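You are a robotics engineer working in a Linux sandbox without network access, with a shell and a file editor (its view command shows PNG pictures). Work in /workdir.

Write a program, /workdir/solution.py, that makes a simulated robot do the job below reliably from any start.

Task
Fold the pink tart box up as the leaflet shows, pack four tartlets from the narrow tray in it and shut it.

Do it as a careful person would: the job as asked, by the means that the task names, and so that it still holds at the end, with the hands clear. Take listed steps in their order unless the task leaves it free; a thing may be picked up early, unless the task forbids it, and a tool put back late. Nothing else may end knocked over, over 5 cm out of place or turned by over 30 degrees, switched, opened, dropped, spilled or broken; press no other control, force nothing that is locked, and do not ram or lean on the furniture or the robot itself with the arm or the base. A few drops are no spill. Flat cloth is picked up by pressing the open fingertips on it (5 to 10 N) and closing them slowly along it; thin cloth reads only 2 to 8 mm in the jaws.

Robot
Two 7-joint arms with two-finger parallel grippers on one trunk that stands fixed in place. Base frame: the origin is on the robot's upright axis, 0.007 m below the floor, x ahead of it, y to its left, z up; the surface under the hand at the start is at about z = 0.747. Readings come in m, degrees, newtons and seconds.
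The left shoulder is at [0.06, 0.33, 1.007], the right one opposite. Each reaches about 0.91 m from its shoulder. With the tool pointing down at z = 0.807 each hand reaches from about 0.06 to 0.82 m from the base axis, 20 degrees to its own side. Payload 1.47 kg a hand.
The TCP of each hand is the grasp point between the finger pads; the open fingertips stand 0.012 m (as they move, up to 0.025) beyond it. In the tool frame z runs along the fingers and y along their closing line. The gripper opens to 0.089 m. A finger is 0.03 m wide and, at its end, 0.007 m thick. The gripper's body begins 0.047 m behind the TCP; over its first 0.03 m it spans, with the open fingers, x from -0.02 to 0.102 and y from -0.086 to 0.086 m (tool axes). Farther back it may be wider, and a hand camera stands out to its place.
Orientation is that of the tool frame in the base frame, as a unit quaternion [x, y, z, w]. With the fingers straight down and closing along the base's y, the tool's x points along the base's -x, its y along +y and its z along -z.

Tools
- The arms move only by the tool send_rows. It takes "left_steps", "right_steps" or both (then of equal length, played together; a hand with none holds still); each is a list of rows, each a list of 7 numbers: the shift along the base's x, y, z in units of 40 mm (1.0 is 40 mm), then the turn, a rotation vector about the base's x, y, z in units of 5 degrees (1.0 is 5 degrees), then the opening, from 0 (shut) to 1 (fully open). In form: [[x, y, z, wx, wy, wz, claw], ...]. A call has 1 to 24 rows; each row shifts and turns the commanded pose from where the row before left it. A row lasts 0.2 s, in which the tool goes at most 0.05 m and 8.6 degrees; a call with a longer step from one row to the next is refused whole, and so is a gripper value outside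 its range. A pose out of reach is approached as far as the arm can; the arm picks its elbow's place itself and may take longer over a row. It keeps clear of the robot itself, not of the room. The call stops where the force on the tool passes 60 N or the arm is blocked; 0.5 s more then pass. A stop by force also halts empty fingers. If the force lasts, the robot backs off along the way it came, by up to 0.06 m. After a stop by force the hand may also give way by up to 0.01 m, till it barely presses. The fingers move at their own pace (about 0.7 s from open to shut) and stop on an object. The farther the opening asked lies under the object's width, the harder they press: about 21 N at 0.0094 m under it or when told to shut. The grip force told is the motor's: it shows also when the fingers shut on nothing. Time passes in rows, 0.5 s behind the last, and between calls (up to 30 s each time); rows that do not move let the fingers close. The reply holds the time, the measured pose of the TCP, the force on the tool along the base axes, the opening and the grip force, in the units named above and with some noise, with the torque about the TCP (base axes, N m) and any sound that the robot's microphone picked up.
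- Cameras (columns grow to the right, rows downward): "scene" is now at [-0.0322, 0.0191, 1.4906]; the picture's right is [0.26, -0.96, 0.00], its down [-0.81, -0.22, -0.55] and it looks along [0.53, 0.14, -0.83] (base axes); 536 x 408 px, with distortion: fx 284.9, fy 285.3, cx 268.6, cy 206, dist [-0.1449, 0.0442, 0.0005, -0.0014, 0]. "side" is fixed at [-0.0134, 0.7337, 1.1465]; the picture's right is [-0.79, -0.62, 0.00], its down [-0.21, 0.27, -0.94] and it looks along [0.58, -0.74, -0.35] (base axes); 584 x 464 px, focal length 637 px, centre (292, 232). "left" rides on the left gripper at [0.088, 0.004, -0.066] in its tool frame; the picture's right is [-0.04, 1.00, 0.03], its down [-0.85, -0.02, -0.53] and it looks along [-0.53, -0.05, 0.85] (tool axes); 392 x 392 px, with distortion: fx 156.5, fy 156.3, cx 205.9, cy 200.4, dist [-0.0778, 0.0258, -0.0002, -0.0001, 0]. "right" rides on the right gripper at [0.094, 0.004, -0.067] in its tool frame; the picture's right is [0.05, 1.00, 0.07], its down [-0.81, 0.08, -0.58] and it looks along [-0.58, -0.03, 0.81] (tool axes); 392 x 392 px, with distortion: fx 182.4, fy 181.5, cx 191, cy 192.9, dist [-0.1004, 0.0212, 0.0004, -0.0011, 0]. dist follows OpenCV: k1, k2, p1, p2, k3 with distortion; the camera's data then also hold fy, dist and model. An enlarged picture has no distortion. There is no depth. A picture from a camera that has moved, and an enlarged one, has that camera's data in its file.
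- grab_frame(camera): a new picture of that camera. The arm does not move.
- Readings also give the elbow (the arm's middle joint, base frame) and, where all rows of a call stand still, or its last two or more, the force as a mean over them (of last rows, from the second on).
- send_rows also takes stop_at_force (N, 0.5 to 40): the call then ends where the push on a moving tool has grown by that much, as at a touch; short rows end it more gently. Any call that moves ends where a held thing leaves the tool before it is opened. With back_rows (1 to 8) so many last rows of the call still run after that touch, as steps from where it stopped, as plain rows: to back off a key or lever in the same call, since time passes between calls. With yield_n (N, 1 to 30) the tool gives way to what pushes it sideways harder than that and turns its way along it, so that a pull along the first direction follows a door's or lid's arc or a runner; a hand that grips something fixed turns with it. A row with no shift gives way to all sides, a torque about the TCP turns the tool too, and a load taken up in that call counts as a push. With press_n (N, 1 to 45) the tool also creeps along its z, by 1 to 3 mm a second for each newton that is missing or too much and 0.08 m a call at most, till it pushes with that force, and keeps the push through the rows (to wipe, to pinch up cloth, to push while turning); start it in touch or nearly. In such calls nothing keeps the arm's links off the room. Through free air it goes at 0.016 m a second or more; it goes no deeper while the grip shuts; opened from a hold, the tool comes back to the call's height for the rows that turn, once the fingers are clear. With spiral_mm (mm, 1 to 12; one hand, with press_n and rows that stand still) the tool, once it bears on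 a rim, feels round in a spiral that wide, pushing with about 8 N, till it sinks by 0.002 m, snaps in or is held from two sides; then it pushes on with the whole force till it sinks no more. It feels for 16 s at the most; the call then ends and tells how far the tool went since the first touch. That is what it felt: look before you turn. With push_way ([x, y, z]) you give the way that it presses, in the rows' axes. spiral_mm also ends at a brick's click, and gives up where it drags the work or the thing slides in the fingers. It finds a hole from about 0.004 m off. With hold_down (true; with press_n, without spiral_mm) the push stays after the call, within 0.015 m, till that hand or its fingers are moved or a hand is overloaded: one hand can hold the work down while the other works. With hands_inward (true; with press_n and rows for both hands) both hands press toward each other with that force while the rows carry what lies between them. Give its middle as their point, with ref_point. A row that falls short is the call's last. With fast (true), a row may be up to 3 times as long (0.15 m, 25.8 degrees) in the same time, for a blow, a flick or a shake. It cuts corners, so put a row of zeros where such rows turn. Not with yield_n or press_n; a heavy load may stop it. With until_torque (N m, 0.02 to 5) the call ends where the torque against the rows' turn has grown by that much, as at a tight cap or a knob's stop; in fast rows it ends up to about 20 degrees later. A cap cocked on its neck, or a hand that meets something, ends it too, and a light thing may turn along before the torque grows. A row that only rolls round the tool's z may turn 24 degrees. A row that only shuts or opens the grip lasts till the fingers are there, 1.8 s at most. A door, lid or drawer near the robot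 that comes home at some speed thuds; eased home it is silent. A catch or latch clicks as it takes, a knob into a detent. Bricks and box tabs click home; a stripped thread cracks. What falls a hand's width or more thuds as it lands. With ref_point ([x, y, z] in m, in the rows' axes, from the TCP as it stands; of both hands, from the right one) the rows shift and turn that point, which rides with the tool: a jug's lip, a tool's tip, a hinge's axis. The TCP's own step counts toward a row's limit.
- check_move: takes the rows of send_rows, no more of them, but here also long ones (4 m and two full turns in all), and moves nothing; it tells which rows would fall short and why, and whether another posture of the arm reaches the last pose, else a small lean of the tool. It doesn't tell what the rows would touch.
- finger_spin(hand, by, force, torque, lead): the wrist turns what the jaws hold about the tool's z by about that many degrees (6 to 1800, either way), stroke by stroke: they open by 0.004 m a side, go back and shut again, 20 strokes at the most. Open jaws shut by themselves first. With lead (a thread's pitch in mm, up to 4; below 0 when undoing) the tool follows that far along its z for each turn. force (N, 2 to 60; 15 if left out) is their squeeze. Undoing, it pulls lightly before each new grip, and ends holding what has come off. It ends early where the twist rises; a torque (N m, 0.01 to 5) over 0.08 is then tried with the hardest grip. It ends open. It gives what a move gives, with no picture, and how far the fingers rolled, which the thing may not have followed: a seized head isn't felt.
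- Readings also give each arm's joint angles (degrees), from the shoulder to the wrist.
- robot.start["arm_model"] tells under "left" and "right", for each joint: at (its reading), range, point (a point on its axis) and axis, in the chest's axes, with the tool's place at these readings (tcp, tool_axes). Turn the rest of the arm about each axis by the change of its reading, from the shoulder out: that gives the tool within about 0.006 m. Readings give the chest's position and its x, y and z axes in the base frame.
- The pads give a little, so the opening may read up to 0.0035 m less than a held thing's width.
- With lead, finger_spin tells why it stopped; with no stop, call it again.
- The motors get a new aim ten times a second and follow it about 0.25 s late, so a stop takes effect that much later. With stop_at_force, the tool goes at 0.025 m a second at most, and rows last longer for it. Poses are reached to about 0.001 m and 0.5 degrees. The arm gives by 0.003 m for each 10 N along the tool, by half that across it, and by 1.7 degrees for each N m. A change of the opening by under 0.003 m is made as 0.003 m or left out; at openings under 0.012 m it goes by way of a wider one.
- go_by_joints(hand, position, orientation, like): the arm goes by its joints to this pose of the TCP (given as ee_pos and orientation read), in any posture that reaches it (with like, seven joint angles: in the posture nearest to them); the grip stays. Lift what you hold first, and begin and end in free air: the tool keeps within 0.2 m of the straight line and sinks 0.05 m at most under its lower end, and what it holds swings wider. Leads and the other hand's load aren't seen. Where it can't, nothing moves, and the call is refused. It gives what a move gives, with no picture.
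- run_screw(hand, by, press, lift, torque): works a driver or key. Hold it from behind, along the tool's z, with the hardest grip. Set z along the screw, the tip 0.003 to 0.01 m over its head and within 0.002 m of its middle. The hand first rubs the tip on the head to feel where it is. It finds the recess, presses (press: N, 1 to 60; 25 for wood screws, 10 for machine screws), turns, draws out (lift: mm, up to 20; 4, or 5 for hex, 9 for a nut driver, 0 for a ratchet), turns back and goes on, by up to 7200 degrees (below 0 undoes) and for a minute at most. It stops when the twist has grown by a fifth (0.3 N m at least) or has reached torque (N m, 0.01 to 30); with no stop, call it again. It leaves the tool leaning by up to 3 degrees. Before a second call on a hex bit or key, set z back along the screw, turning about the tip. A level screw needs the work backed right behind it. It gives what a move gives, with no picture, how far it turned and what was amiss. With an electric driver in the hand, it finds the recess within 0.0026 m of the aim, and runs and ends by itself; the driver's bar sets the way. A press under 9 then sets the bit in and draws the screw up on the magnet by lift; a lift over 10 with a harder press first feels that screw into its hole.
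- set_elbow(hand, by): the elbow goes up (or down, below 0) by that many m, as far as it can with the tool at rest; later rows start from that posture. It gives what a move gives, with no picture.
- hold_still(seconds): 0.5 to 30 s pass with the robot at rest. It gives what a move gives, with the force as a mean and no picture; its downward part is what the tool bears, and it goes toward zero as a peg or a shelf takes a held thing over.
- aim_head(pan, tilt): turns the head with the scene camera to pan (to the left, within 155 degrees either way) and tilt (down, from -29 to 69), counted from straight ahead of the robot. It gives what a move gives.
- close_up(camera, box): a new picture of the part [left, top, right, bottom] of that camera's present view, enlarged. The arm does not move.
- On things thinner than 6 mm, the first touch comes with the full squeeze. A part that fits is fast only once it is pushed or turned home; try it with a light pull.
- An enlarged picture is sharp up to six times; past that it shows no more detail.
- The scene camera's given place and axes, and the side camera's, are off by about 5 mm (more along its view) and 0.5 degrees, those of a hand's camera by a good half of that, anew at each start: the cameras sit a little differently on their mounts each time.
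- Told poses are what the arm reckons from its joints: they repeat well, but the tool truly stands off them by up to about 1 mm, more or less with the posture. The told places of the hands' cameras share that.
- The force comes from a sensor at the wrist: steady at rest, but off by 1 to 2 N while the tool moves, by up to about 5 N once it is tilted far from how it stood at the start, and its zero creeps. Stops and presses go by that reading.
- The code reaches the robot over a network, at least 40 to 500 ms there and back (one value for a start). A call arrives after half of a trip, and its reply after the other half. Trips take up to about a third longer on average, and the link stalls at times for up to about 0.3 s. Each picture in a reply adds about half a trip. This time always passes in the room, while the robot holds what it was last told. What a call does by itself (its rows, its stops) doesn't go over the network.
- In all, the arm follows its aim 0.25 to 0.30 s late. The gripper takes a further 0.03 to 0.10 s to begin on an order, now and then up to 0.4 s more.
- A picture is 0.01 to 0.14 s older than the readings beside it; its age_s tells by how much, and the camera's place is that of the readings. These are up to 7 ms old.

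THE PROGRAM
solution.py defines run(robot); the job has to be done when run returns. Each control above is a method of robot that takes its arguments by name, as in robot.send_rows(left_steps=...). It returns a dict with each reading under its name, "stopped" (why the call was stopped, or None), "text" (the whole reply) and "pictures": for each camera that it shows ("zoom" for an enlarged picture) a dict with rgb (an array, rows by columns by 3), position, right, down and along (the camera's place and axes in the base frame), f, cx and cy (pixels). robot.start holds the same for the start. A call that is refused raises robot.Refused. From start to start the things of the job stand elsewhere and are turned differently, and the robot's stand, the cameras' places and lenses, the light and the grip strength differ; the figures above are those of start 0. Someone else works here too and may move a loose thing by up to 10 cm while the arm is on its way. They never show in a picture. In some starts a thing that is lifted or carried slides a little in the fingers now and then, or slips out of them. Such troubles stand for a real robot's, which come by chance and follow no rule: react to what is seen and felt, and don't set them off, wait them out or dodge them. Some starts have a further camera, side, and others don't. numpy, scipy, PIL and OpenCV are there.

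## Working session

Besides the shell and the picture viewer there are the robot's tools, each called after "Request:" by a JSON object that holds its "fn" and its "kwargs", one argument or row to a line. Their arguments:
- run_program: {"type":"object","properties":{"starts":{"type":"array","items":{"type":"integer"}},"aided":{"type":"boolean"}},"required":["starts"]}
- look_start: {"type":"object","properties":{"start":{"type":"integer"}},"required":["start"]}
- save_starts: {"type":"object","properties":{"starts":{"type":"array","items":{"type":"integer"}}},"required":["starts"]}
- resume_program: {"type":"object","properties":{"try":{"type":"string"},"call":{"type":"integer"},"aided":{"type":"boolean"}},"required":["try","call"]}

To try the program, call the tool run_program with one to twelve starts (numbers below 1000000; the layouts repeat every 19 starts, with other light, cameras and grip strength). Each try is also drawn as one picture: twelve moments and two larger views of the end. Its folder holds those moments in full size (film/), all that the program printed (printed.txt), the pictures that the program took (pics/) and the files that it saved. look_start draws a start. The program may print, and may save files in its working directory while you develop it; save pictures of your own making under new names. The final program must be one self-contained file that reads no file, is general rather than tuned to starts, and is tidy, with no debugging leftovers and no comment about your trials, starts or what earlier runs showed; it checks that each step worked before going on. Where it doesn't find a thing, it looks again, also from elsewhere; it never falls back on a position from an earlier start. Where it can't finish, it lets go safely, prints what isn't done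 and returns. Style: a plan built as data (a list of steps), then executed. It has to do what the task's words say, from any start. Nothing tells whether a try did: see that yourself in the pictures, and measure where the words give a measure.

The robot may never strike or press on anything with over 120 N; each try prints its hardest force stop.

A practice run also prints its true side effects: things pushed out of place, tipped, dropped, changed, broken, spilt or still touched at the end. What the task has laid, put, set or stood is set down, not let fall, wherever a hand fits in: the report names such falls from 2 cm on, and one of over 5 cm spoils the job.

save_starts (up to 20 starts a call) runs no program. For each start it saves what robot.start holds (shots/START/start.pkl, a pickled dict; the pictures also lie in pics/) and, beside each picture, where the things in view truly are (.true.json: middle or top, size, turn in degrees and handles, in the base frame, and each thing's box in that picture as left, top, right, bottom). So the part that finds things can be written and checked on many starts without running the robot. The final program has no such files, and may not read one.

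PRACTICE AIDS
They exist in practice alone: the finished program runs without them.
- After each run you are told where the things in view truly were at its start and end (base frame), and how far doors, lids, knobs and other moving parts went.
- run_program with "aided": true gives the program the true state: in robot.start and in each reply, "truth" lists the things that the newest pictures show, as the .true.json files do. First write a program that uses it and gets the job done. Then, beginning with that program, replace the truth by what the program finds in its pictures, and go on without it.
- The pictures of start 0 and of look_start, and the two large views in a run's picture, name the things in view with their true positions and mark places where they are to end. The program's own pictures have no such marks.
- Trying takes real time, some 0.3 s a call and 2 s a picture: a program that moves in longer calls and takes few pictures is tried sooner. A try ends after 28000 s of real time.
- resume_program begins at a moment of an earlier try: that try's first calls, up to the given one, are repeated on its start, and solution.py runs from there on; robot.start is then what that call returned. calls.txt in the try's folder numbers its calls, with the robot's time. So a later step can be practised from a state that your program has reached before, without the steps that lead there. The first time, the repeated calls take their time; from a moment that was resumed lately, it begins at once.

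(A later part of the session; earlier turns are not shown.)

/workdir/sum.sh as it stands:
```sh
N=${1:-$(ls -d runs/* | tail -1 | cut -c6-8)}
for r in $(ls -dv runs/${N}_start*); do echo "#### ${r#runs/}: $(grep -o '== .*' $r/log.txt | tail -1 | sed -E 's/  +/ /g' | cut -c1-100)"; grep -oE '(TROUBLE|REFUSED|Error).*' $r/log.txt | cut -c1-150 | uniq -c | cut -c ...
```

Request:
{"fn": "run_program", "kwargs": {
  "starts": [52,37,42,60,38,50,51,53],
  "aided": true
}}

```text
start 52: the program ran to its end; ended at 979 s after 645 calls; force stops 0; side effects: none; picture: runs/096_start52/film.png
truly, at the start (base frame, m): pink tart box middle [0.508, -0.249, 0.749], turned -175.0 degrees; tartlet middle [0.574, 0.067, 0.763], turned -80.0 degrees; pink tart box inside top [0.508, -0.251, 0.75], turned -175.0 degrees; tartlet middle [0.754, 0.022, 0.763], turned -7.0 degrees; tartlet middle [0.474, 0.08, 0.763], turned 70.0 degrees; tartlet middle [0.647, 0.027, 0.763], turned 102.0 degrees; pump plunger middle [0.629, 0.26, 0.809], turned -100.0 degrees; tart box leaflet middle [0.753, -0.296, 0.881], turned -83.0 degrees; pump nozzle middle [0.638, 0.315, 0.777], turned -100.0 degrees; pump parts holder middle [0.634, 0.288, 0.76], turned -100.0 degrees; pink tart box left side middle [0.62, -0.24, 0.749], turned to -0.0 degrees (shut 90.0, open 0.0); plunger spring middle [0.547, 0.191, 0.761], turned -79.0 degrees; plunger knob middle [0.51, 0.318, 0.762], turned 88.0 degrees; pink tart box left back ear middle [0.63, -0.355, 0.749], turned to 0.0 degrees (shut 90.0, open 0.0); pink tart box left front ear middle [0.61, -0.124, 0.749], turned to -0.0 degrees (shut 90.0, open 0.0); pump barrel middle [0.45, 0.177, 0.774], turned -131.0 degrees
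truly, at the end (base frame, m): pink tart box middle [0.488, -0.23, 0.749], turned -178.0 degrees; tartlet middle [0.524, -0.266, 0.761], turned 20.0 degrees; pink tart box inside top [0.488, -0.231, 0.75], turned -178.0 degrees; tartlet middle [0.521, -0.194, 0.761], turned 178.0 degrees; tartlet middle [0.453, -0.266, 0.761], turned -144.0 degrees; pink tart box lid middle [0.488, -0.234, 0.8], turned to 93.1 degrees (shut 90.0, open 0.0); pink tart box back wall middle [0.491, -0.32, 0.777], turned to 89.0 degrees (shut 90.0, open 0.0); pink tart box left back ear middle [0.548, -0.315, 0.777], turned to 89.6 degrees (shut 90.0, open 0.0); pink tart box right back ear middle [0.433, -0.319, 0.777], turned to 89.6 degrees (shut 90.0, open 0.0); pink tart box left lid wing middle [0.57, -0.228, 0.779], turned to 91.0 degrees (shut 90.0, open 0.0); pink tart box right lid wing middle [0.406, -0.234, 0.779], turned to 91.0 degrees (shut 90.0, open 0.0); pink tart box left side middle [0.574, -0.226, 0.777], turned to 89.4 degrees (shut 90.0, open 0.0); pink tart box right side middle [0.401, -0.233, 0.777], turned to 89.4 degrees (shut 90.0, open 0.0); pink tart box wall top middle [0.484, -0.142, 0.803], turned to 90.6 degrees (shut 90.0, open 0.0); pink tart box front wall middle [0.484, -0.14, 0.777], turned to 89.5 degrees (shut 90.0, open 0.0); pink tart box inner wall middle [0.485, -0.145, 0.777], turned to 88.7 degrees (shut 90.0, open 0.0)
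truly, parts that move: pink tart box left side turns from 90 (shut) to 0 (open) degrees: -0 at the start, -0 to 149.4 on the way, 89.4 at the end; pink tart box left back ear turns from 90 (shut) to 0 (open) degrees: 0 at the start, -27.7 to 149 on the way, 89.6 at the end; pink tart box left front ear turns from 90 (shut) to 0 (open) degrees: -0 at the start, -27.7 to 149.5 on the way, 89.6 at the end; pink tart box back wall turns from 90 (shut) to 0 (open) degrees: -0 at the start, -3.9 to 90.4 on the way, 89 at the end; pink tart box front wall turns from 90 (shut) to 0 (open) degrees: -0 at the start, -0 to 90.5 on the way, 89.5 at the end; pink tart box right front ear turns from 90 (shut) to 0 (open) degrees: -0 at the start, -30.6 to 148.5 on the way, 89.6 at the end; pink tart box right side turns from 90 (shut) to 0 (open) degrees: -0 at the start, -0 to 150.8 on the way, 89.4 at the end; pink tart box wall top turns from 90 (shut) to 0 (open) degrees: -0 at the start, -2.8 to 92.2 on the way, 90.6 at the end

start 37: the program ran to its end; ended at 1072 s after 669 calls; force stops 0; side effects: none; picture: runs/096_start37/film.png
truly, at the start (base frame, m): pink tart box middle [0.462, -0.143, 0.74], turned -162.0 degrees; tartlet middle [0.58, 0.167, 0.754], turned 50.0 degrees; pink tart box inside top [0.463, -0.144, 0.741], turned -162.0 degrees; tartlet middle [0.483, 0.128, 0.754], turned -5.0 degrees; tartlet middle [0.339, 0.116, 0.754], turned -2.0 degrees; tartlet middle [0.41, 0.149, 0.754], turned -7.0 degrees; pump barrel middle [0.383, 0.221, 0.764], turned -50.0 degrees; pump plunger middle [0.504, 0.29, 0.798], turned -119.0 degrees; plunger spring middle [0.424, 0.271, 0.751], turned -49.0 degrees; pink tart box right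 side middle [0.355, -0.178, 0.74], turned to -0.0 degrees (shut 90.0, open 0.0); narrow tray middle [0.452, 0.134, 0.742], turned -87.0 degrees; seal ring middle [0.32, 0.219, 0.742], turned -85.0 degrees; pink tart box back wall middle [0.499, -0.254, 0.74], turned to -0.0 degrees (shut 90.0, open 0.0); pump nozzle middle [0.531, 0.338, 0.767], turned -119.0 degrees; pink tart box right back ear middle [0.391, -0.288, 0.74], turned to 0.0 degrees (shut 90.0, open 0.0); pump parts holder middle [0.518, 0.314, 0.75], turned -119.0 degrees
truly, at the end (base frame, m): pink tart box middle [0.492, -0.121, 0.74], turned -178.0 degrees; tartlet middle [0.526, -0.153, 0.752], turned 98.0 degrees; pink tart box inside top [0.492, -0.122, 0.741], turned -178.0 degrees; tartlet middle [0.524, -0.083, 0.752], turned 52.0 degrees; tartlet middle [0.457, -0.157, 0.752], turned -29.0 degrees; tartlet middle [0.454, -0.086, 0.752], turned -35.0 degrees; pink tart box lid middle [0.493, -0.126, 0.791], turned to 93.4 degrees (shut 90.0, open 0.0); pink tart box back wall middle [0.496, -0.211, 0.767], turned to 88.3 degrees (shut 90.0, open 0.0); pink tart box right back ear middle [0.438, -0.21, 0.767], turned to 90.1 degrees (shut 90.0, open 0.0); pink tart box left back ear middle [0.553, -0.206, 0.767], turned to 89.5 degrees (shut 90.0, open 0.0); pink tart box right lid wing middle [0.41, -0.126, 0.769], turned to 90.4 degrees (shut 90.0, open 0.0); pink tart box left lid wing middle [0.574, -0.12, 0.769], turned to 91.8 degrees (shut 90.0, open 0.0); pink tart box right side middle [0.406, -0.124, 0.767], turned to 89.5 degrees (shut 90.0, open 0.0); pink tart box left side middle [0.579, -0.117, 0.767], turned to 89.4 degrees (shut 90.0, open 0.0); pink tart box wall top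 middle [0.489, -0.033, 0.794], turned to 84.0 degrees (shut 90.0, open 0.0); pink tart box front wall middle [0.489, -0.031, 0.767], turned to 89.5 degrees (shut 90.0, open 0.0)
truly, parts that move: pink tart box right side turns from 90 (shut) to 0 (open) degrees: -0 at the start, -0 to 150 on the way, 89.5 at the end; pink tart box back wall turns from 90 (shut) to 0 (open) degrees: -0 at the start, -2.9 to 90.4 on the way, 88.3 at the end; pink tart box right back ear turns from 90 (shut) to 0 (open) degrees: 0 at the start, -27.7 to 150.2 on the way, 90.1 at the end; pink tart box inner wall turns from 90 (shut) to 0 (open) degrees: -0 at the start, -0 to 126.8 on the way, 95.2 at the end; pink tart box wall top turns from 90 (shut) to 0 (open) degrees: -0 at the start, -2 to 88.8 on the way, 84 at the end; pink tart box front wall turns from 90 (shut) to 0 (open) degrees: -0 at the start, -0 to 90.5 on the way, 89.5 at the end; pink tart box left front ear turns from 90 (shut) to 0 (open) degrees: -0 at the start, -27.7 to 147.8 on the way, 89.6 at the end; pink tart box right front ear turns from 90 (shut) to 0 (open) degrees: -0 at the start, -27.7 to 149.4 on the way, 89.6 at the end

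start 42: the program ran to its end; ended at 1006 s after 648 calls; force stops 0; side effects: none; picture: runs/096_start42/film.png
truly, at the start (base frame, m): pink tart box middle [0.421, -0.1, 0.746], turned -173.0 degrees; tartlet middle [0.612, 0.142, 0.761], turned -129.0 degrees; pink tart box inside top [0.421, -0.101, 0.747], turned -173.0 degrees; tartlet middle [0.455, 0.144, 0.761], turned 172.0 degrees; tartlet middle [0.525, 0.17, 0.761], turned 168.0 degrees; tartlet middle [0.365, 0.179, 0.761], turned -55.0 degrees; pink tart box left back ear middle [0.547, -0.201, 0.746], turned to 0.0 degrees (shut 90.0, open 0.0); tart box leaflet middle [0.769, -0.206, 0.878], turned -104.0 degrees; pink tart box left side middle [0.533, -0.086, 0.746], turned to -0.0 degrees (shut 90.0, open 0.0); pink tart box back wall middle [0.435, -0.216, 0.746], turned to -0.0 degrees (shut 90.0, open 0.0); pink tart box left lid wing middle [0.553, -0.319, 0.746], turned to 0.0 degrees (shut 90.0, open 0.0); pump barrel middle [0.439, 0.273, 0.771], turned -106.0 degrees; pink tart box lid middle [0.449, -0.328, 0.746], turned to 0.0 degrees (shut 90.0, open 0.0); seal ring middle [0.375, 0.257, 0.749], turned -119.0 degrees; plunger spring middle [0.5, 0.246, 0.758], turned -74.0 degrees; plunger knob middle [0.501, 0.321, 0.759], turned 125.0 degrees
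truly, at the end (base frame, m): pink tart box middle [0.483, -0.096, 0.746], turned -178.0 degrees; tartlet middle [0.516, -0.127, 0.759], turned -122.0 degrees; pink tart box inside top [0.483, -0.098, 0.747], turned -178.0 degrees; tartlet middle [0.515, -0.059, 0.759], turned -174.0 degrees; tartlet middle [0.447, -0.133, 0.759], turned 109.0 degrees; tartlet middle [0.444, -0.061, 0.759], turned -87.0 degrees; pink tart box lid middle [0.483, -0.1, 0.797], turned to 92.4 degrees (shut 90.0, open 0.0); pink tart box back wall middle [0.486, -0.186, 0.774], turned to 89.7 degrees (shut 90.0, open 0.0); pink tart box right back ear middle [0.429, -0.186, 0.774], turned to 89.6 degrees (shut 90.0, open 0.0); pink tart box left back ear middle [0.544, -0.181, 0.773], turned to 89.6 degrees (shut 90.0, open 0.0); pink tart box right lid wing middle [0.401, -0.101, 0.776], turned to 92.0 degrees (shut 90.0, open 0.0); pink tart box left lid wing middle [0.565, -0.094, 0.776], turned to 91.1 degrees (shut 90.0, open 0.0); pink tart box right side middle [0.396, -0.1, 0.774], turned to 89.4 degrees (shut 90.0, open 0.0); pink tart box left side middle [0.569, -0.093, 0.774], turned to 89.6 degrees (shut 90.0, open 0.0); pink tart box wall top middle [0.479, -0.009, 0.801], turned to 89.3 degrees (shut 90.0, open 0.0); pink tart box front wall middle [0.479, -0.007, 0.774], turned to 89.5 degrees (shut 90.0, open 0.0)
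truly, parts that move: pink tart box left back ear turns from 90 (shut) to 0 (open) degrees: 0 at the start, -27.7 to 149.9 on the way, 89.6 at the end; pink tart box left side turns from 90 (shut) to 0 (open) degrees: -0 at the start, -0 to 149.6 on the way, 89.6 at the end; pink tart box back wall turns from 90 (shut) to 0 (open) degrees: -0 at the start, -0.4 to 90.4 on the way, 89.7 at the end; pink tart box left lid wing turns from 90 (shut) to 0 (open) degrees: 0 at the start, 0 to 162.4 on the way, 91.1 at the end; pink tart box lid turns from 90 (shut) to 0 (open) degrees: 0 at the start, 0 to 92.4 on the way, 92.4 at the end; pink tart box inner wall turns from 90 (shut) to 0 (open) degrees: -0 at the start, -0 to 125.9 on the way, 89.9 at the end; pink tart box wall top turns from 90 (shut) to 0 (open) degrees: -0 at the start, -2.9 to 91 on the way, 89.3 at the end; pink tart box front wall turns from 90 (shut) to 0 (open) degrees: -0 at the start, -0 to 90.5 on the way, 89.5 at the end

start 60: the program ran to its end; ended at 1328 s after 676 calls; force stops 1, the hardest at 60 N; side effects: none; picture: runs/096_start60/film.png
truly, at the start (base frame, m): pink tart box middle [0.45, -0.176, 0.737], turned 158.0 degrees; tartlet middle [0.648, 0.056, 0.751], turned -130.0 degrees; pink tart box inside top [0.449, -0.177, 0.738], turned 158.0 degrees; tartlet middle [0.401, 0.098, 0.751], turned 19.0 degrees; tartlet middle [0.553, 0.078, 0.751], turned 49.0 degrees; tartlet middle [0.467, 0.099, 0.751], turned 12.0 degrees; tart box leaflet middle [0.714, -0.249, 0.868], turned -94.0 degrees; pink tart box left back ear middle [0.51, -0.326, 0.737], turned to 0.0 degrees (shut 90.0, open 0.0); pink tart box left side middle [0.554,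 -0.218, 0.737], turned to -0.0 degrees (shut 90.0, open 0.0); pink tart box back wall middle [0.406, -0.284, 0.737], turned to -0.0 degrees (shut 90.0, open 0.0); pump barrel middle [0.399, 0.244, 0.762], turned -97.0 degrees; pink tart box left lid wing middle [0.458, -0.431, 0.737], turned to 0.0 degrees (shut 90.0, open 0.0); pump plunger middle [0.544, 0.263, 0.796], turned -84.0 degrees; plunger spring middle [0.476, 0.223, 0.749], turned -88.0 degrees; pink tart box left front ear middle [0.598, -0.11, 0.737], turned to -0.0 degrees (shut 90.0, open 0.0); plunger knob middle [0.465, 0.282, 0.749], turned 96.0 degrees
truly, at the end (base frame, m): pink tart box middle [0.46, -0.158, 0.737], turned -177.0 degrees; tartlet middle [0.495, -0.191, 0.749], turned -63.0 degrees; pink tart box inside top [0.46, -0.159, 0.738], turned -177.0 degrees; tartlet middle [0.492, -0.12, 0.749], turned 127.0 degrees; tartlet middle [0.424, -0.193, 0.749], turned 70.0 degrees; tartlet middle [0.422, -0.122, 0.749], turned -14.0 degrees; pink tart box lid middle [0.46, -0.164, 0.789], turned to 93.5 degrees (shut 90.0, open 0.0); pink tart box back wall middle [0.464, -0.249, 0.764], turned to 87.8 degrees (shut 90.0, open 0.0); pink tart box right back ear middle [0.407, -0.248, 0.763], turned to 89.5 degrees (shut 90.0, open 0.0); pink tart box left back ear middle [0.521, -0.243, 0.764], turned to 89.6 degrees (shut 90.0, open 0.0); pink tart box right lid wing middle [0.379, -0.164, 0.767], turned to 94.0 degrees (shut 90.0, open 0.0); pink tart box left lid wing middle [0.541, -0.157, 0.767], turned to 92.9 degrees (shut 90.0, open 0.0); pink tart box right side middle [0.374, -0.162, 0.764], turned to 90.2 degrees (shut 90.0, open 0.0); pink tart box left side middle [0.546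, -0.154, 0.764], turned to 89.4 degrees (shut 90.0, open 0.0); pink tart box wall top middle [0.456, -0.071, 0.791], turned to 93.4 degrees (shut 90.0, open 0.0); pink tart box front wall middle [0.456, -0.069, 0.764], turned to 89.5 degrees (shut 90.0, open 0.0)
truly, parts that move: pink tart box left back ear turns from 90 (shut) to 0 (open) degrees: 0 at the start, -27.7 to 145.3 on the way, 89.6 at the end; pink tart box left side turns from 90 (shut) to 0 (open) degrees: -0 at the start, -0 to 149.8 on the way, 89.4 at the end; pink tart box back wall turns from 90 (shut) to 0 (open) degrees: -0 at the start, -0.4 to 90.4 on the way, 87.8 at the end; pink tart box left lid wing turns from 90 (shut) to 0 (open) degrees: 0 at the start, 0 to 162.6 on the way, 92.9 at the end; pink tart box left front ear turns from 90 (shut) to 0 (open) degrees: -0 at the start, -27.7 to 146 on the way, 89.6 at the end; pink tart box right front ear turns from 90 (shut) to 0 (open) degrees: -0 at the start, -38.6 to 151.1 on the way, 89.6 at the end; pink tart box right side turns from 90 (shut) to 0 (open) degrees: -0 at the start, -0 to 152.5 on the way, 90.2 at the end; pink tart box right back ear turns from 90 (shut) to 0 (open) degrees: 0 at the start, -38.6 to 151.1 on the way, 89.5 at the end

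start 38: the program ran to its end; ended at 1106 s after 603 calls; force stops 0; side effects: none; picture: runs/096_start38/film.png
truly, at the start (base frame, m): pink tart box middle [0.437, -0.048, 0.748], turned -161.0 degrees; tartlet middle [0.451, 0.305, 0.762], turned 161.0 degrees; pink tart box inside top [0.437, -0.049, 0.749], turned -161.0 degrees; tartlet middle [0.525, 0.272, 0.762], turned -20.0 degrees; tartlet middle [0.379, 0.278, 0.762], turned 145.0 degrees; tartlet middle [0.593, 0.288, 0.762], turned 19.0 degrees; pink tart box left side middle [0.544, -0.011, 0.748], turned to -0.0 degrees (shut 90.0, open 0.0); pink tart box front wall middle [0.399, 0.062, 0.748], turned to -0.0 degrees (shut 90.0, open 0.0); pink tart box left front ear middle [0.506, 0.099, 0.748], turned to -0.0 degrees (shut 90.0, open 0.0); pink tart box wall top middle [0.389, 0.09, 0.748], turned to -0.0 degrees (shut 90.0, open 0.0); pink tart box inner wall middle [0.38, 0.118, 0.748], turned to -0.0 degrees (shut 90.0, open 0.0); pink tart box right side middle [0.33, -0.085, 0.748], turned to -0.0 degrees (shut 90.0, open 0.0); pink tart box back wall middle [0.475, -0.158, 0.748], turned to -0.0 degrees (shut 90.0, open 0.0); pink tart box left back ear middle [0.581, -0.121, 0.748], turned to 0.0 degrees (shut 90.0, open 0.0); pink tart box right front ear middle [0.292, 0.025, 0.748], turned to -0.0 degrees (shut 90.0, open 0.0); tart box leaflet middle [0.752, -0.045, 0.879], turned -82.0 degrees
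truly, at the end (base frame, m): pink tart box middle [0.482, -0.021, 0.748], turned -178.0 degrees; tartlet middle [0.517, -0.053, 0.76], turned -33.0 degrees; pink tart box inside top [0.482, -0.022, 0.749], turned -178.0 degrees; tartlet middle [0.514, 0.015, 0.76], turned -102.0 degrees; tartlet middle [0.447, -0.057, 0.76], turned 179.0 degrees; tartlet middle [0.444, 0.014, 0.76], turned 93.0 degrees; pink tart box lid middle [0.482, -0.026, 0.8], turned to 92.8 degrees (shut 90.0, open 0.0); pink tart box back wall middle [0.486, -0.112, 0.775], turned to 88.4 degrees (shut 90.0, open 0.0); pink tart box right back ear middle [0.428, -0.111, 0.775], turned to 89.5 degrees (shut 90.0, open 0.0); pink tart box left back ear middle [0.543, -0.106, 0.775], turned to 89.5 degrees (shut 90.0, open 0.0); pink tart box right lid wing middle [0.4, -0.026, 0.778], turned to 92.2 degrees (shut 90.0, open 0.0); pink tart box left lid wing middle [0.563, -0.02, 0.778], turned to 93.0 degrees (shut 90.0, open 0.0); pink tart box right side middle [0.396, -0.025, 0.775], turned to 89.3 degrees (shut 90.0, open 0.0); pink tart box left side middle [0.568, -0.018, 0.775], turned to 89.3 degrees (shut 90.0, open 0.0); pink tart box wall top middle [0.478, 0.066, 0.802], turned to 88.6 degrees (shut 90.0, open 0.0); pink tart box front wall middle [0.478, 0.068, 0.775], turned to 89.5 degrees (shut 90.0, open 0.0)
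truly, parts that move: pink tart box left side turns from 90 (shut) to 0 (open) degrees: -0 at the start, -0 to 149.9 on the way, 89.3 at the end; pink tart box front wall turns from 90 (shut) to 0 (open) degrees: -0 at the start, -0 to 90.5 on the way, 89.5 at the end; pink tart box left front ear turns from 90 (shut) to 0 (open) degrees: -0 at the start, -27.7 to 149.1 on the way, 89.6 at the end; pink tart box wall top turns from 90 (shut) to 0 (open) degrees: -0 at the start, -2.3 to 90.3 on the way, 88.6 at the end; pink tart box inner wall turns from 90 (shut) to 0 (open) degrees: -0 at the start, -0 to 126.1 on the way, 90.6 at the end; pink tart box right side turns from 90 (shut) to 0 (open) degrees: -0 at the start, -0 to 150.7 on the way, 89.3 at the end; pink tart box back wall turns from 90 (shut) to 0 (open) degrees: -0 at the start, -1.3 to 90.5 on the way, 88.4 at the end; pink tart box left back ear turns from 90 (shut) to 0 (open) degrees: 0 at the start, -27.7 to 148.6 on the way, 89.5 at the end

start 50: the program ran to its end; ended at 1204 s after 691 calls; force stops 0; side effects: none; picture: runs/096_start50/film.png
truly, at the start (base frame, m): pink tart box middle [0.527, -0.195, 0.74], turned -175.0 degrees; tartlet middle [0.478, 0.125, 0.755], turned -68.0 degrees; pink tart box inside top [0.527, -0.197, 0.741], turned -175.0 degrees; tartlet middle [0.616, 0.15, 0.755], turned 0.0 degrees; tartlet middle [0.533, 0.156, 0.755], turned -179.0 degrees; tartlet middle [0.711, 0.155, 0.755], turned -173.0 degrees; pink tart box right front ear middle [0.405, -0.089, 0.74], turned to -0.0 degrees (shut 90.0, open 0.0); pink tart box right side middle [0.414, -0.205, 0.74], turned to -0.0 degrees (shut 90.0, open 0.0); pink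 tart box front wall middle [0.517, -0.079, 0.74], turned to -0.0 degrees (shut 90.0, open 0.0); pink tart box wall top middle [0.514, -0.05, 0.74], turned to -0.0 degrees (shut 90.0, open 0.0); pink tart box inner wall middle [0.512, -0.021, 0.74], turned to -0.0 degrees (shut 90.0, open 0.0); pump barrel middle [0.498, 0.242, 0.765], turned -75.0 degrees; pink tart box right back ear middle [0.424, -0.321, 0.74], turned to 0.0 degrees (shut 90.0, open 0.0); pink tart box left front ear middle [0.629, -0.07, 0.74], turned to -0.0 degrees (shut 90.0, open 0.0); pink tart box left side middle [0.64, -0.186, 0.74], turned to -0.0 degrees (shut 90.0, open 0.0); pink tart box back wall middle [0.537, -0.312, 0.74], turned to -0.0 degrees (shut 90.0, open 0.0)
truly, at the end (base frame, m): pink tart box middle [0.513, -0.126, 0.74], turned -177.0 degrees; tartlet middle [0.547, -0.157, 0.753], turned -82.0 degrees; pink tart box inside top [0.513, -0.128, 0.741], turned -177.0 degrees; tartlet middle [0.544, -0.09, 0.753], turned 60.0 degrees; tartlet middle [0.479, -0.163, 0.753], turned 178.0 degrees; tartlet middle [0.472, -0.091, 0.753], turned -37.0 degrees; pink tart box lid middle [0.513, -0.131, 0.792], turned to 93.0 degrees (shut 90.0, open 0.0); pink tart box back wall middle [0.517, -0.217, 0.767], turned to 88.8 degrees (shut 90.0, open 0.0); pink tart box right back ear middle [0.46, -0.217, 0.767], turned to 89.5 degrees (shut 90.0, open 0.0); pink tart box left back ear middle [0.574, -0.211, 0.767], turned to 89.5 degrees (shut 90.0, open 0.0); pink tart box right lid wing middle [0.431, -0.132, 0.77], turned to 92.3 degrees (shut 90.0, open 0.0); pink tart box left lid wing middle [0.594, -0.124, 0.77], turned to 92.2 degrees (shut 90.0, open 0.0); pink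 tart box right side middle [0.427, -0.131, 0.767], turned to 89.5 degrees (shut 90.0, open 0.0); pink tart box left side middle [0.599, -0.122, 0.767], turned to 89.4 degrees (shut 90.0, open 0.0); pink tart box wall top middle [0.509, -0.039, 0.794], turned to 87.6 degrees (shut 90.0, open 0.0); pink tart box front wall middle [0.508, -0.037, 0.767], turned to 89.5 degrees (shut 90.0, open 0.0)
truly, parts that move: pink tart box right front ear turns from 90 (shut) to 0 (open) degrees: -0 at the start, -29.3 to 148.9 on the way, 89.6 at the end; pink tart box right side turns from 90 (shut) to 0 (open) degrees: -0 at the start, -0 to 150.5 on the way, 89.5 at the end; pink tart box front wall turns from 90 (shut) to 0 (open) degrees: -0 at the start, -0.1 to 90.5 on the way, 89.5 at the end; pink tart box wall top turns from 90 (shut) to 0 (open) degrees: -0 at the start, -0.3 to 89.2 on the way, 87.6 at the end; pink tart box inner wall turns from 90 (shut) to 0 (open) degrees: -0 at the start, -0 to 127.1 on the way, 91.6 at the end; pink tart box right back ear turns from 90 (shut) to 0 (open) degrees: 0 at the start, -29.2 to 150.1 on the way, 89.5 at the end; pink tart box left front ear turns from 90 (shut) to 0 (open) degrees: -0 at the start, -27.7 to 149.4 on the way, 89.6 at the end; pink tart box left side turns from 90 (shut) to 0 (open) degrees: -0 at the start, -0 to 149.7 on the way, 89.4 at the end

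start 51: the program ran to its end; ended at 1304 s after 774 calls; force stops 0; side effects: none; picture: runs/096_start51/film.png
truly, at the start (base frame, m): pink tart box middle [0.511, -0.254, 0.744], turned 138.0 degrees; tartlet middle [0.507, 0.191, 0.758], turned 43.0 degrees; pink tart box inside top [0.51, -0.255, 0.745], turned 138.0 degrees; tartlet middle [0.435, 0.196, 0.758], turned -133.0 degrees; tartlet middle [0.584, 0.191, 0.758], turned 52.0 degrees; tartlet middle [0.344, 0.195, 0.758], turned 10.0 degrees; pump barrel middle [0.412, 0.308, 0.768], turned -81.0 degrees; plunger spring middle [0.467, 0.293, 0.756], turned -47.0 degrees; narrow tray middle [0.469, 0.18, 0.747], turned 90.0 degrees; seal ring middle [0.348, 0.357, 0.747], turned -44.0 degrees; plunger knob middle [0.462, 0.38, 0.756], turned 56.0 degrees; pink tart box right side middle [0.427, -0.179, 0.744], turned to -0.0 degrees (shut 90.0, open 0.0); pump plunger middle [0.559, 0.369, 0.801], turned -104.0 degrees; pink tart box right front ear middle [0.505, -0.092, 0.744], turned to -0.0 degrees (shut 90.0, open 0.0); pink tart box right back ear middle [0.349, -0.265, 0.744], turned to 0.0 degrees (shut 90.0, open 0.0); drip tray middle [0.35, 0.449, 0.752], turned -97.0 degrees
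truly, at the end (base frame, m): pink tart box middle [0.494, -0.06, 0.744], turned -178.0 degrees; tartlet middle [0.528, -0.091, 0.756], turned 38.0 degrees; pink tart box inside top [0.494, -0.062, 0.745], turned -178.0 degrees; tartlet middle [0.525, -0.022, 0.756], turned 100.0 degrees; tartlet middle [0.458, -0.094, 0.756], turned -76.0 degrees; tartlet middle [0.455, -0.024, 0.756], turned -42.0 degrees; pink tart box lid middle [0.494, -0.066, 0.796], turned to 93.4 degrees (shut 90.0, open 0.0); pink tart box back wall middle [0.497, -0.151, 0.771], turned to 87.9 degrees (shut 90.0, open 0.0); pink tart box left back ear middle [0.554, -0.146, 0.771], turned to 89.5 degrees (shut 90.0, open 0.0); pink tart box right back ear middle [0.439, -0.15, 0.771], turned to 89.5 degrees (shut 90.0, open 0.0); pink tart box left lid wing middle [0.575, -0.06, 0.775], turned to 91.7 degrees (shut 90.0, open 0.0); pink tart box right lid wing middle [0.412, -0.065, 0.775], turned to 92.4 degrees (shut 90.0, open 0.0); pink tart box left side middle [0.58, -0.058, 0.771], turned to 89.4 degrees (shut 90.0, open 0.0); pink tart box right side middle [0.407, -0.063, 0.771], turned to 89.5 degrees (shut 90.0, open 0.0); pink tart box wall top middle [0.491, 0.027, 0.798], turned to 85.5 degrees (shut 90.0, open 0.0); pink tart box front wall middle [0.491, 0.029, 0.771], turned to 89.5 degrees (shut 90.0, open 0.0)
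truly, parts that move: pink tart box right side turns from 90 (shut) to 0 (open) degrees: -0 at the start, -0 to 150.9 on the way, 89.5 at the end; pink tart box right front ear turns from 90 (shut) to 0 (open) degrees: -0 at the start, -30.9 to 151.5 on the way, 89.6 at the end; pink tart box right back ear turns from 90 (shut) to 0 (open) degrees: 0 at the start, -30.8 to 152.4 on the way, 89.5 at the end; pink tart box back wall turns from 90 (shut) to 0 (open) degrees: -0 at the start, -3.5 to 90.4 on the way, 87.9 at the end; pink tart box front wall turns from 90 (shut) to 0 (open) degrees: -0 at the start, -0 to 90.6 on the way, 89.5 at the end; pink tart box wall top turns from 90 (shut) to 0 (open) degrees: -0 at the start, -2.2 to 87.7 on the way, 85.5 at the end; pink tart box right lid wing turns from 90 (shut) to 0 (open) degrees: 0 at the start, 0 to 164 on the way, 92.4 at the end; pink tart box lid turns from 90 (shut) to 0 (open) degrees: 0 at the start, -1.7 to 93.4 on the way, 93.4 at the end

start 53: the program ran to its end; ended at 1097 s after 626 calls; force stops 0; side effects: none; picture: runs/096_start53/film.png
truly, at the start (base frame, m): pink tart box middle [0.413, -0.188, 0.74], turned 160.0 degrees; tartlet middle [0.436, 0.126, 0.754], turned 173.0 degrees; pink tart box inside top [0.413, -0.189, 0.741], turned 160.0 degrees; tartlet middle [0.367, 0.137, 0.754], turned -114.0 degrees; tartlet middle [0.549, 0.11, 0.754], turned -145.0 degrees; tartlet middle [0.595, 0.064, 0.754], turned 5.0 degrees; pump barrel middle [0.446, 0.246, 0.765], turned -79.0 degrees; plunger spring middle [0.56, 0.215, 0.752], turned -60.0 degrees; plunger knob middle [0.524, 0.321, 0.753], turned 107.0 degrees; pump plunger middle [0.629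, 0.246, 0.8], turned -81.0 degrees; seal ring middle [0.388, 0.284, 0.743], turned -89.0 degrees; pink tart box left side middle [0.52, -0.226, 0.74], turned to -0.0 degrees (shut 90.0, open 0.0); pump nozzle middle [0.62, 0.301, 0.768], turned -81.0 degrees; narrow tray middle [0.5, 0.104, 0.743], turned -104.0 degrees; pink tart box left back ear middle [0.481, -0.335, 0.74], turned to 0.0 degrees (shut 90.0, open 0.0); pink tart box back wall middle [0.374, -0.298, 0.74], turned to -0.0 degrees (shut 90.0, open 0.0)
truly, at the end (base frame, m): pink tart box middle [0.489, -0.146, 0.74], turned -178.0 degrees; tartlet middle [0.526, -0.179, 0.752], turned 55.0 degrees; pink tart box inside top [0.489, -0.147, 0.741], turned -178.0 degrees; tartlet middle [0.522, -0.11, 0.752], turned -87.0 degrees; tartlet middle [0.455, -0.183, 0.752], turned -129.0 degrees; tartlet middle [0.451, -0.112, 0.752], turned -146.0 degrees; pink tart box lid middle [0.489, -0.15, 0.792], turned to 91.9 degrees (shut 90.0, open 0.0); pink tart box back wall middle [0.493, -0.236, 0.768], turned to 89.8 degrees (shut 90.0, open 0.0); pink tart box left back ear middle [0.55, -0.231, 0.767], turned to 89.6 degrees (shut 90.0, open 0.0); pink tart box right back ear middle [0.435, -0.236, 0.767], turned to 89.6 degrees (shut 90.0, open 0.0); pink tart box left lid wing middle [0.571, -0.144, 0.77], turned to 92.4 degrees (shut 90.0, open 0.0); pink tart box right lid wing middle [0.408, -0.15, 0.77], turned to 92.6 degrees (shut 90.0, open 0.0); pink tart box left side middle [0.576, -0.143, 0.767], turned to 89.3 degrees (shut 90.0, open 0.0); pink tart box right side middle [0.403, -0.149, 0.767], turned to 89.3 degrees (shut 90.0, open 0.0); pink tart box wall top middle [0.486, -0.059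, 0.794], turned to 89.7 degrees (shut 90.0, open 0.0); pink tart box front wall middle [0.486, -0.056, 0.768], turned to 89.5 degrees (shut 90.0, open 0.0)
truly, parts that move: pink tart box left side turns from 90 (shut) to 0 (open) degrees: -0 at the start, -0 to 149.9 on the way, 89.3 at the end; pink tart box left back ear turns from 90 (shut) to 0 (open) degrees: 0 at the start, -27.7 to 148.4 on the way, 89.6 at the end; pink tart box back wall turns from 90 (shut) to 0 (open) degrees: -0 at the start, -0.9 to 90.4 on the way, 89.8 at the end; pink tart box left front ear turns from 90 (shut) to 0 (open) degrees: -0 at the start, -27.7 to 148.3 on the way, 89.6 at the end; pink tart box front wall turns from 90 (shut) to 0 (open) degrees: -0 at the start, -0 to 90.6 on the way, 89.5 at the end; pink tart box right front ear turns from 90 (shut) to 0 (open) degrees: -0 at the start, -28.9 to 149.9 on the way, 89.6 at the end; pink tart box right side turns from 90 (shut) to 0 (open) degrees: -0 at the start, -0 to 150.5 on the way, 89.3 at the end; pink tart box wall top turns from 90 (shut) to 0 (open) degrees: -0 at the start, -2.4 to 91.4 on the way, 89.7 at the end
```

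```bash
cd /workdir; bash sum.sh
```

```text
#### 096_start37: == 20 shut the lid True t=1070 real=1276 call=669 [ 491.5 -119.5 739.7] 182.3 ns=89 fs=89 nfe=90 nbe
#### 096_start38: == 20 shut the lid True t=1103 real=1274 call=603 [479.3 -19. 747.6] 182.2 ns=89 fs=89 nfe=90 nbe=90
#### 096_start42: == 20 shut the lid True t=1005 real=1216 call=648 [482.3 -94.2 746.5] 182.7 ns=89 fs=89 nfe=90 nbe=9
 1 TROUBLE pack tartlet 4: the tartlet is not where it should be
#### 096_start50: == 20 shut the lid True t=1202 real=1376 call=691 [ 511.3 -125.1 739.5] 183.0 ns=89 fs=89 nfe=90 nbe
 1 TROUBLE peel the near side: the left hand does not feel the card
 1 TROUBLE pack tartlet 4: the left hand stopped in row 13 (left hand): the held thing left the tool; the commanded pose is now the measured one
 1 TROUBLE pack tartlet 4: the tartlet is not where it should be
#### 096_start51: == 20 shut the lid True t=1302 real=1559 call=774 [491.9 -57.9 743.9] 182.0 ns=89 fs=89 nfe=90 nbe=9
 1 TROUBLE peel the near side: the left hand does not feel the card
 1 TROUBLE lock the inner wall over the ears: the tabs did not click
 1 TROUBLE peel the near wing: the left hand does not feel the card
 1 TROUBLE pack tartlet 3: the tartlet is not where it should be
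#### 096_start52: == 20 shut the lid True t=978 real=1177 call=645 [ 485.3 -229.4 749.5] 182.1 ns=89 fs=89 nfe=90 nbe=
#### 096_start53: == 20 shut the lid True t=1095 real=1269 call=626 [ 487.4 -144.3 740.9] 182.1 ns=89 fs=89 nfe=90 nbe
#### 096_start60: == 20 shut the lid True t=1325 real=1479 call=676 [ 458.3 -156.5 736.9] 182.6 ns=89 fs=89 nfe=90 nbe
 1 TROUBLE lock the inner wall over the ears: the right hand stopped in row 15 (right hand): the force on the tool passed its limit at 60 N (the readings
 1 TROUBLE pack tartlet 2: the left hand stopped in row 1 (left hand): the held thing left the tool; the commanded pose is now the measured one
```

```bash
cd /workdir && ls && wc src/*.py && cat final.py && cat src/a_head.py src/b_box.py src/c_arm.py
```

```text
all.sh
build.py
cl.sh
dev
ed.py
final.py
last.sh
mont.py
pics
runs
shots
solution.py
src
src_ctx5
src_ctx9
start0
sum.sh
tr.py
v
   86   249  1938 src/a_head.py
  104   518  4303 src/b_box.py
  127   876  6140 src/c_arm.py
  307  1673 14793 src/d_motion.py
  214  1413 11387 src/e1_view.py
  132   767  6938 src/e2_eyes.py
  238  1750 11875 src/f_strokes.py
  427  2151 19739 src/g_job.py
   63   310  2485 src/h_plan.py
 1698  9707 79598 total
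"""final.py -> solution.py without any dev line"""
import glob,re
src=''.join(open(f).read() for f in sorted(glob.glob('src/*.py')))
src=''.join(l for l in src.splitlines(True) if '#DEV' not in l)
src=re.sub(r'\n{4,}','\n\n\n',src).rstrip()+'\n'
compile(src,'solution.py','exec'); open('solution.py','w').write(src); print(len(src.splitlines()),'lines')
"""Fold the pink tart box, pack four tartlets in it and shut it.

Lengths are in mm, angles in degrees, forces in N; poses are 4 x 4 matrices.
"""
import re
from collections import namedtuple
from itertools import product

import cv2
import numpy as np
from scipy.spatial.transform import Rotation


class Trouble(Exception):
    """A step did not go as it should."""


class NoWay(Trouble):
    """The arms cannot get there."""


class Unseen(Trouble):
    """The pictures do not show the box."""


class Moved(Trouble):
    """A thing is no longer where the motion was planned for."""


class Slipped(Trouble):
    """What the fingers held or led has left them."""


# ---------------------------------------------------------------- geometry

def vec(*values):
    return np.array(values, float)


def unit(v):
    return np.asarray(v, float) / np.linalg.norm(v, axis=-1, keepdims=True)


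def shift(x=0.0, y=0.0, z=0.0):
    pose = np.eye(4)
    pose[:3, 3] = x, y, z
    return pose


def turn(x=0.0, y=0.0, z=0.0):
    """The pose that turns by this rotation vector."""
    pose = np.eye(4)
    pose[:3, :3] = cv2.Rodrigues(np.radians(vec(x, y, z)))[0]
    return pose


def place(pose, points):
    return np.asarray(points, float) @ pose[:3, :3].T + pose[:3, 3]


def between(a, b):
    """The shift and the rotation vector that lead from pose a to pose b."""
    turned = Rotation.from_matrix(b[..., :3, :3] @ np.swapaxes(a[..., :3, :3], -1, -2))
    return b[..., :3, 3] - a[..., :3, 3], turned.as_rotvec(degrees=True)


def apart(points, others):
    """How far each point lies from the nearest of the others, seen from above."""
    return np.linalg.norm(points[:, None, :2] - others[None, :, :2], axis=2).min(axis=1, initial=1e3)


def sin(angle):
    return np.sin(np.radians(angle))


def cos(angle):
    return np.cos(np.radians(angle))


def heading(v):
    return np.degrees(np.arctan2(v[1], v[0]))


UP = vec(0, 0, 1)


# ---------------------------------------------------------------- the box

CARD = 1.6
HALF_X, HALF_Y, WALL, LID = 86.0, 89.5, 54.8, 171.2

# A panel's frame lies on its crease: x runs outward over the panel, y along the crease,
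# z out of its inner face. The base has x toward the robot and y toward the lid.
Panel = namedtuple("Panel", "parent crease outline")


def _panel(parent, x, y, facing, outline, mirror=1):
    return Panel(parent, shift(x, y) @ turn(z=facing),
                 np.array([(u, mirror * v, 0.0) for u, v in outline[::mirror]]))


def _taper(length, root, end=None):
    end = end or root
    return [(0, -root), (length, -end), (length, end), (0, root)]


_EAR = [(0, 2.3), (59.3, 2.3), (59.3, 42.5), (39.3, 52.8), (0, 52.8)]
_WING = [(0, 4.7), (9.5, 6.7), (19.5, 12.7), (29, 23.2), (38.5, 38.2), (47.5, 56.7),
         (47.5, 149.7), (0, 167.7)]
PANELS = {
    "base": _panel(None, 0, 0, 0, [(-HALF_X, -HALF_Y), (HALF_X, -HALF_Y),
                                   (HALF_X, HALF_Y), (-HALF_X, HALF_Y)]),
    "near side": _panel("base", HALF_X, 0, 0, _taper(54, 87.7)),
    "far side": _panel("base", -HALF_X, 0, 180, _taper(54, 87.7)),
    "near front ear": _panel("near side", 0, -87.7, -90, _EAR),
    "near back ear": _panel("near side", 0, 87.7, 90, _EAR, -1),
    "far front ear": _panel("far side", 0, 87.7, 90, _EAR, -1),
    "far back ear": _panel("far side", 0, -87.7, -90, _EAR),
    "front wall": _panel("base", 0, -HALF_Y, -90, _taper(WALL, 87)),
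    "wall top": _panel("front wall", WALL, 0, 0, _taper(4.5, 84)),
    "inner wall": _panel("wall top", 4.5, 0, 0, _taper(52, 84, 81)),
    "back wall": _panel("base", 0, HALF_Y, 90, _taper(WALL, 86)),
    "lid": _panel("back wall", WALL, 0, 0, _taper(LID, 82.5)),
    "near wing": _panel("lid", 0, -82.5, -90, _WING),
    "far wing": _panel("lid", 0, 82.5, 90, _WING, -1),
    "flap": _panel("lid", LID, 0, 0, _taper(48, 78.5, 66.7)),
}
CREASES = list(PANELS)[1:]


def length(panel):
    return PANELS[panel].outline[:, 0].max()


class Box:
    """Where the box lies (the middle of the base's card) and how far each crease is folded."""

    def __init__(self, middle, yaw):
        self.middle, self.yaw = np.array(middle, float), yaw
        self.angle = dict.fromkeys(PANELS, 0.0)

    def crease(self, panel):
        """The frame that the panel would have if it were not folded."""
        parent, crease, _ = PANELS[panel]
        if parent is None:
            return shift(*self.middle) @ turn(z=self.yaw)
        return self.frame(parent) @ crease

    def frame(self, panel="base"):
        return self.crease(panel) @ turn(y=-self.angle[panel])

    def frames(self):
        frames = {"base": self.frame()}
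        for panel, (parent, crease, _) in list(PANELS.items())[1:]:
            frames[panel] = frames[parent] @ crease @ turn(y=-self.angle[panel])
        return np.array(list(frames.values()))

    def outline(self, panel):
        return place(self.frame(panel), PANELS[panel].outline)

    def folded(self, angles):
        """The same box with some creases at other angles."""
        box = Box(self.middle, self.yaw)
        box.angle = {**self.angle, **angles}
        return box

    def changed(self, by):
        """The box after a change of its middle, its yaw and the angles of all creases."""
        box = self.folded({panel: self.angle[panel] + more for panel, more in zip(CREASES, by[4:])})
        box.middle, box.yaw = self.middle + by[:3], self.yaw + by[3]
        return box

    def distance(self, other):
        return np.linalg.norm(self.outline("base") - other.outline("base"), axis=1).max()

    def laid_open(self):
        return self.folded(dict.fromkeys(("front wall", "wall top", "back wall", "lid"), 0.0))

    def raised_points(self):
        """Points all over the card that stands up from the table."""
        points = []
        for panel in PANELS:
            corners = self.outline(panel)
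            for a, b in zip(corners, np.roll(corners, 1, axis=0)):
                points.extend(np.linspace(a, b, int(np.linalg.norm(a - b) / 15) + 1, endpoint=False))
        points.extend(place(self.frame("lid"), list(product((30, 70, 110, 145), (-45, 0, 45), [0]))))
        points = np.array(points)
        return points[points[:, 2] > self.middle[2] + 8]


# ---------------------------------------------------------------- the arms

OPEN = 88.7
PAD = 15.0      # half the width of a finger
THICK = 6.0     # a finger's thickness at its end

FAST, SLOW, SINK, CREEP = 45.0, 15.0, 11.0, 5.0     # mm per row
MOST_GIVE = 28.0    # an arm that stays much farther behind its aim counts as blocked
TABLE = 747.0   # roughly; it is measured before a hand goes down

# A waypoint: the tool's pose, the opening of the jaws and the pace that leads there. Once there,
# the hand may feel for a Push, may wait, must then bear at least the given load, and may pause
# while the other hand takes its turn. The sound, if any, is what the waypoint is meant to bring about.
Way = namedtuple("Way", "pose width pace push wait load pause sound", defaults=(FAST, None, 0.0, 0.0, False, None))

# The force to push with, how far it may be off, how far the hand may creep on to find it,
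# and whether it also gives way sideways.
Push = namedtuple("Push", "force slack travel ease", defaults=(False,))

# Fingers down, closing along x.
DOWN = np.array([[0, 1, 0, 0], [1, 0, 0, 0], [0, 0, -1, 0], [0, 0, 0, 1]], float)


def tip(width):
    """How far the fingertips stand beyond the TCP."""
    return np.interp(width, [0, 20, 49, 70, OPEN], [24.8, 25.2, 23.2, 19.0, 12.0])


def moved(way, by):
    return way._replace(pose=shift(*by) @ way.pose)


def flipped(ways):
    """The same waypoints with the hand's camera on the other side."""
    return [way._replace(pose=way.pose @ turn(z=180)) for way in ways]


def turns(ways):
    """The slices of the waypoints from one pause to the next."""
    ends = [index + 1 for index, way in enumerate(ways[:-1]) if way.pause]
    return [slice(begin, end) for begin, end in zip([0] + ends, ends + [len(ways)])]


def hand_at(way):
    balls = hand_balls(way.width)
    return np.column_stack([place(way.pose, balls[:, :3]), balls[:, 3]])


def hand_balls(width):
    """Balls (x, y, z, radius) that cover the hand; the last four cover the fingers."""
    knuckle, end = np.interp(width, [0, 45, OPEN], [34, 57, 68]), tip(width)
    balls = [(0, 0, z, 47) for z in (-262, -225, -185, -148)]
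    balls += [(89, 0, -80, 27), (55, 0, -100, 20), (-38, 0, -99, 26), (0, 0, -68, 24)]
    for y, z, radius in ((20, -105, 37), (30, -68, 24), (knuckle, end - 60 - width / 11, 19),
                         (width / 2 + 10, end - 42, 16), (width / 2 + 4, end - 14, 14)):
        balls += [(0, y, z, radius), (0, -y, z, radius)]
    return np.array(balls, float)


def gap(balls, others):
    """The least distance between two sets of balls."""
    a, b = balls[..., :3], others[..., :3]
    square = ((a * a).sum(-1)[..., :, None] + (b * b).sum(-1)[..., None, :]
              - 2 * a @ np.swapaxes(b, -1, -2))
    apart = np.sqrt(np.maximum(square, 0)) - balls[..., :, None, 3] - others[..., None, :, 3]
    return apart.min(axis=(-1, -2), initial=1e3)


class Arm:
    """Kinematics of one arm, for many postures at once."""

    def __init__(self, model, chest):
        self.zero = np.array(model["at"], float)
        self.points = 1000 * (np.array(model["point"]) + chest)
        self.axes = unit(model["axis"])
        self.cross = np.cross(np.eye(3), self.axes[:, None, :])
        self.tool = shift(*1000 * (np.array(model["tcp"]) + chest))
        self.tool[:3, :3] = Rotation.from_matrix(np.array(model["tool_axes"]).T).as_matrix()
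        # Elbow and wrist stay short of folding onto the arm itself.
        self.low, self.high = np.array(model["range"], float).T
        self.low[[3, 5]] = 18, -70
        self.high[[3, 5]] = 168, 150

    def forward(self, joints):
        """The tool's pose, and a point on each joint's axis and its direction."""
        link = np.tile(np.eye(4), (len(joints), 1, 1))
        points, axes = [], []
        for point, axis, cross, by in zip(self.points, self.axes, self.cross, (joints - self.zero).T):
            points.append(link[:, :3, :3] @ point + link[:, :3, 3])
            axes.append(link[:, :3, :3] @ axis)
            step = np.tile(np.eye(4), (len(joints), 1, 1))
            step[:, :3, :3] += sin(by)[:, None, None] * cross + (1 - cos(by))[:, None, None] * (cross @ cross)
            step[:, :3, 3] = point - step[:, :3, :3] @ point
            link = link @ step
        return link @ self.tool, np.stack(points, 1), np.stack(axes, 1)

    def solve(self, joints, goal, rounds):
        """Reach the goal with the least joint motion; gives the joints and how far they miss."""
        for left in range(rounds, -1, -1):
            tool, points, axes = self.forward(joints)
            by, about = between(tool, goal)
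            miss = np.hstack([by / 200, np.radians(about)])
            size = np.linalg.norm(miss, axis=1, keepdims=True)
            if not left or size.max() < 1e-3:
                return joints, 200 * size[:, 0]
            rates = np.concatenate([np.cross(axes, tool[:, None, :3, 3] - points) / 200, axes], 2)
            pull = np.linalg.solve(np.swapaxes(rates, 1, 2) @ rates + 1e-3 * np.eye(6),
                                   (miss / np.maximum(1, size / 0.25))[..., None])
            joints = joints + np.degrees(rates @ pull)[..., 0]

    def slack(self, joints):
        return np.minimum(joints - self.low, self.high - joints).min(axis=-1)

    def balls(self, joints, width):
        """Balls that cover the arm and its hand."""
        tool, points, axes = self.forward(joints)
        shoulder, upper, elbow, wrist = (points[:, i] for i in (1, 2, 3, 5))
        parts = [(shoulder - 160 * UP, 75), (shoulder, 90), ((shoulder + upper) / 2, 70),
                 (upper, 70), (elbow, 90), (wrist, 62)]
        forearm = axes[:, 4] * np.sign((self.points[3] - self.points[5]) @ self.axes[4])
        parts += [(wrist + back * forearm, 68) for back in (60, 130, 200, 265)]
        arm = np.stack([np.column_stack([at, np.full(len(at), radius)]) for at, radius in parts], 1)
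        hand = np.tile(hand_balls(width), (len(joints), 1, 1))
        hand[..., :3] = hand[..., :3] @ np.swapaxes(tool[:, :3, :3], 1, 2) + tool[:, None, :3, 3]
        return np.concatenate([arm, hand], 1)
```

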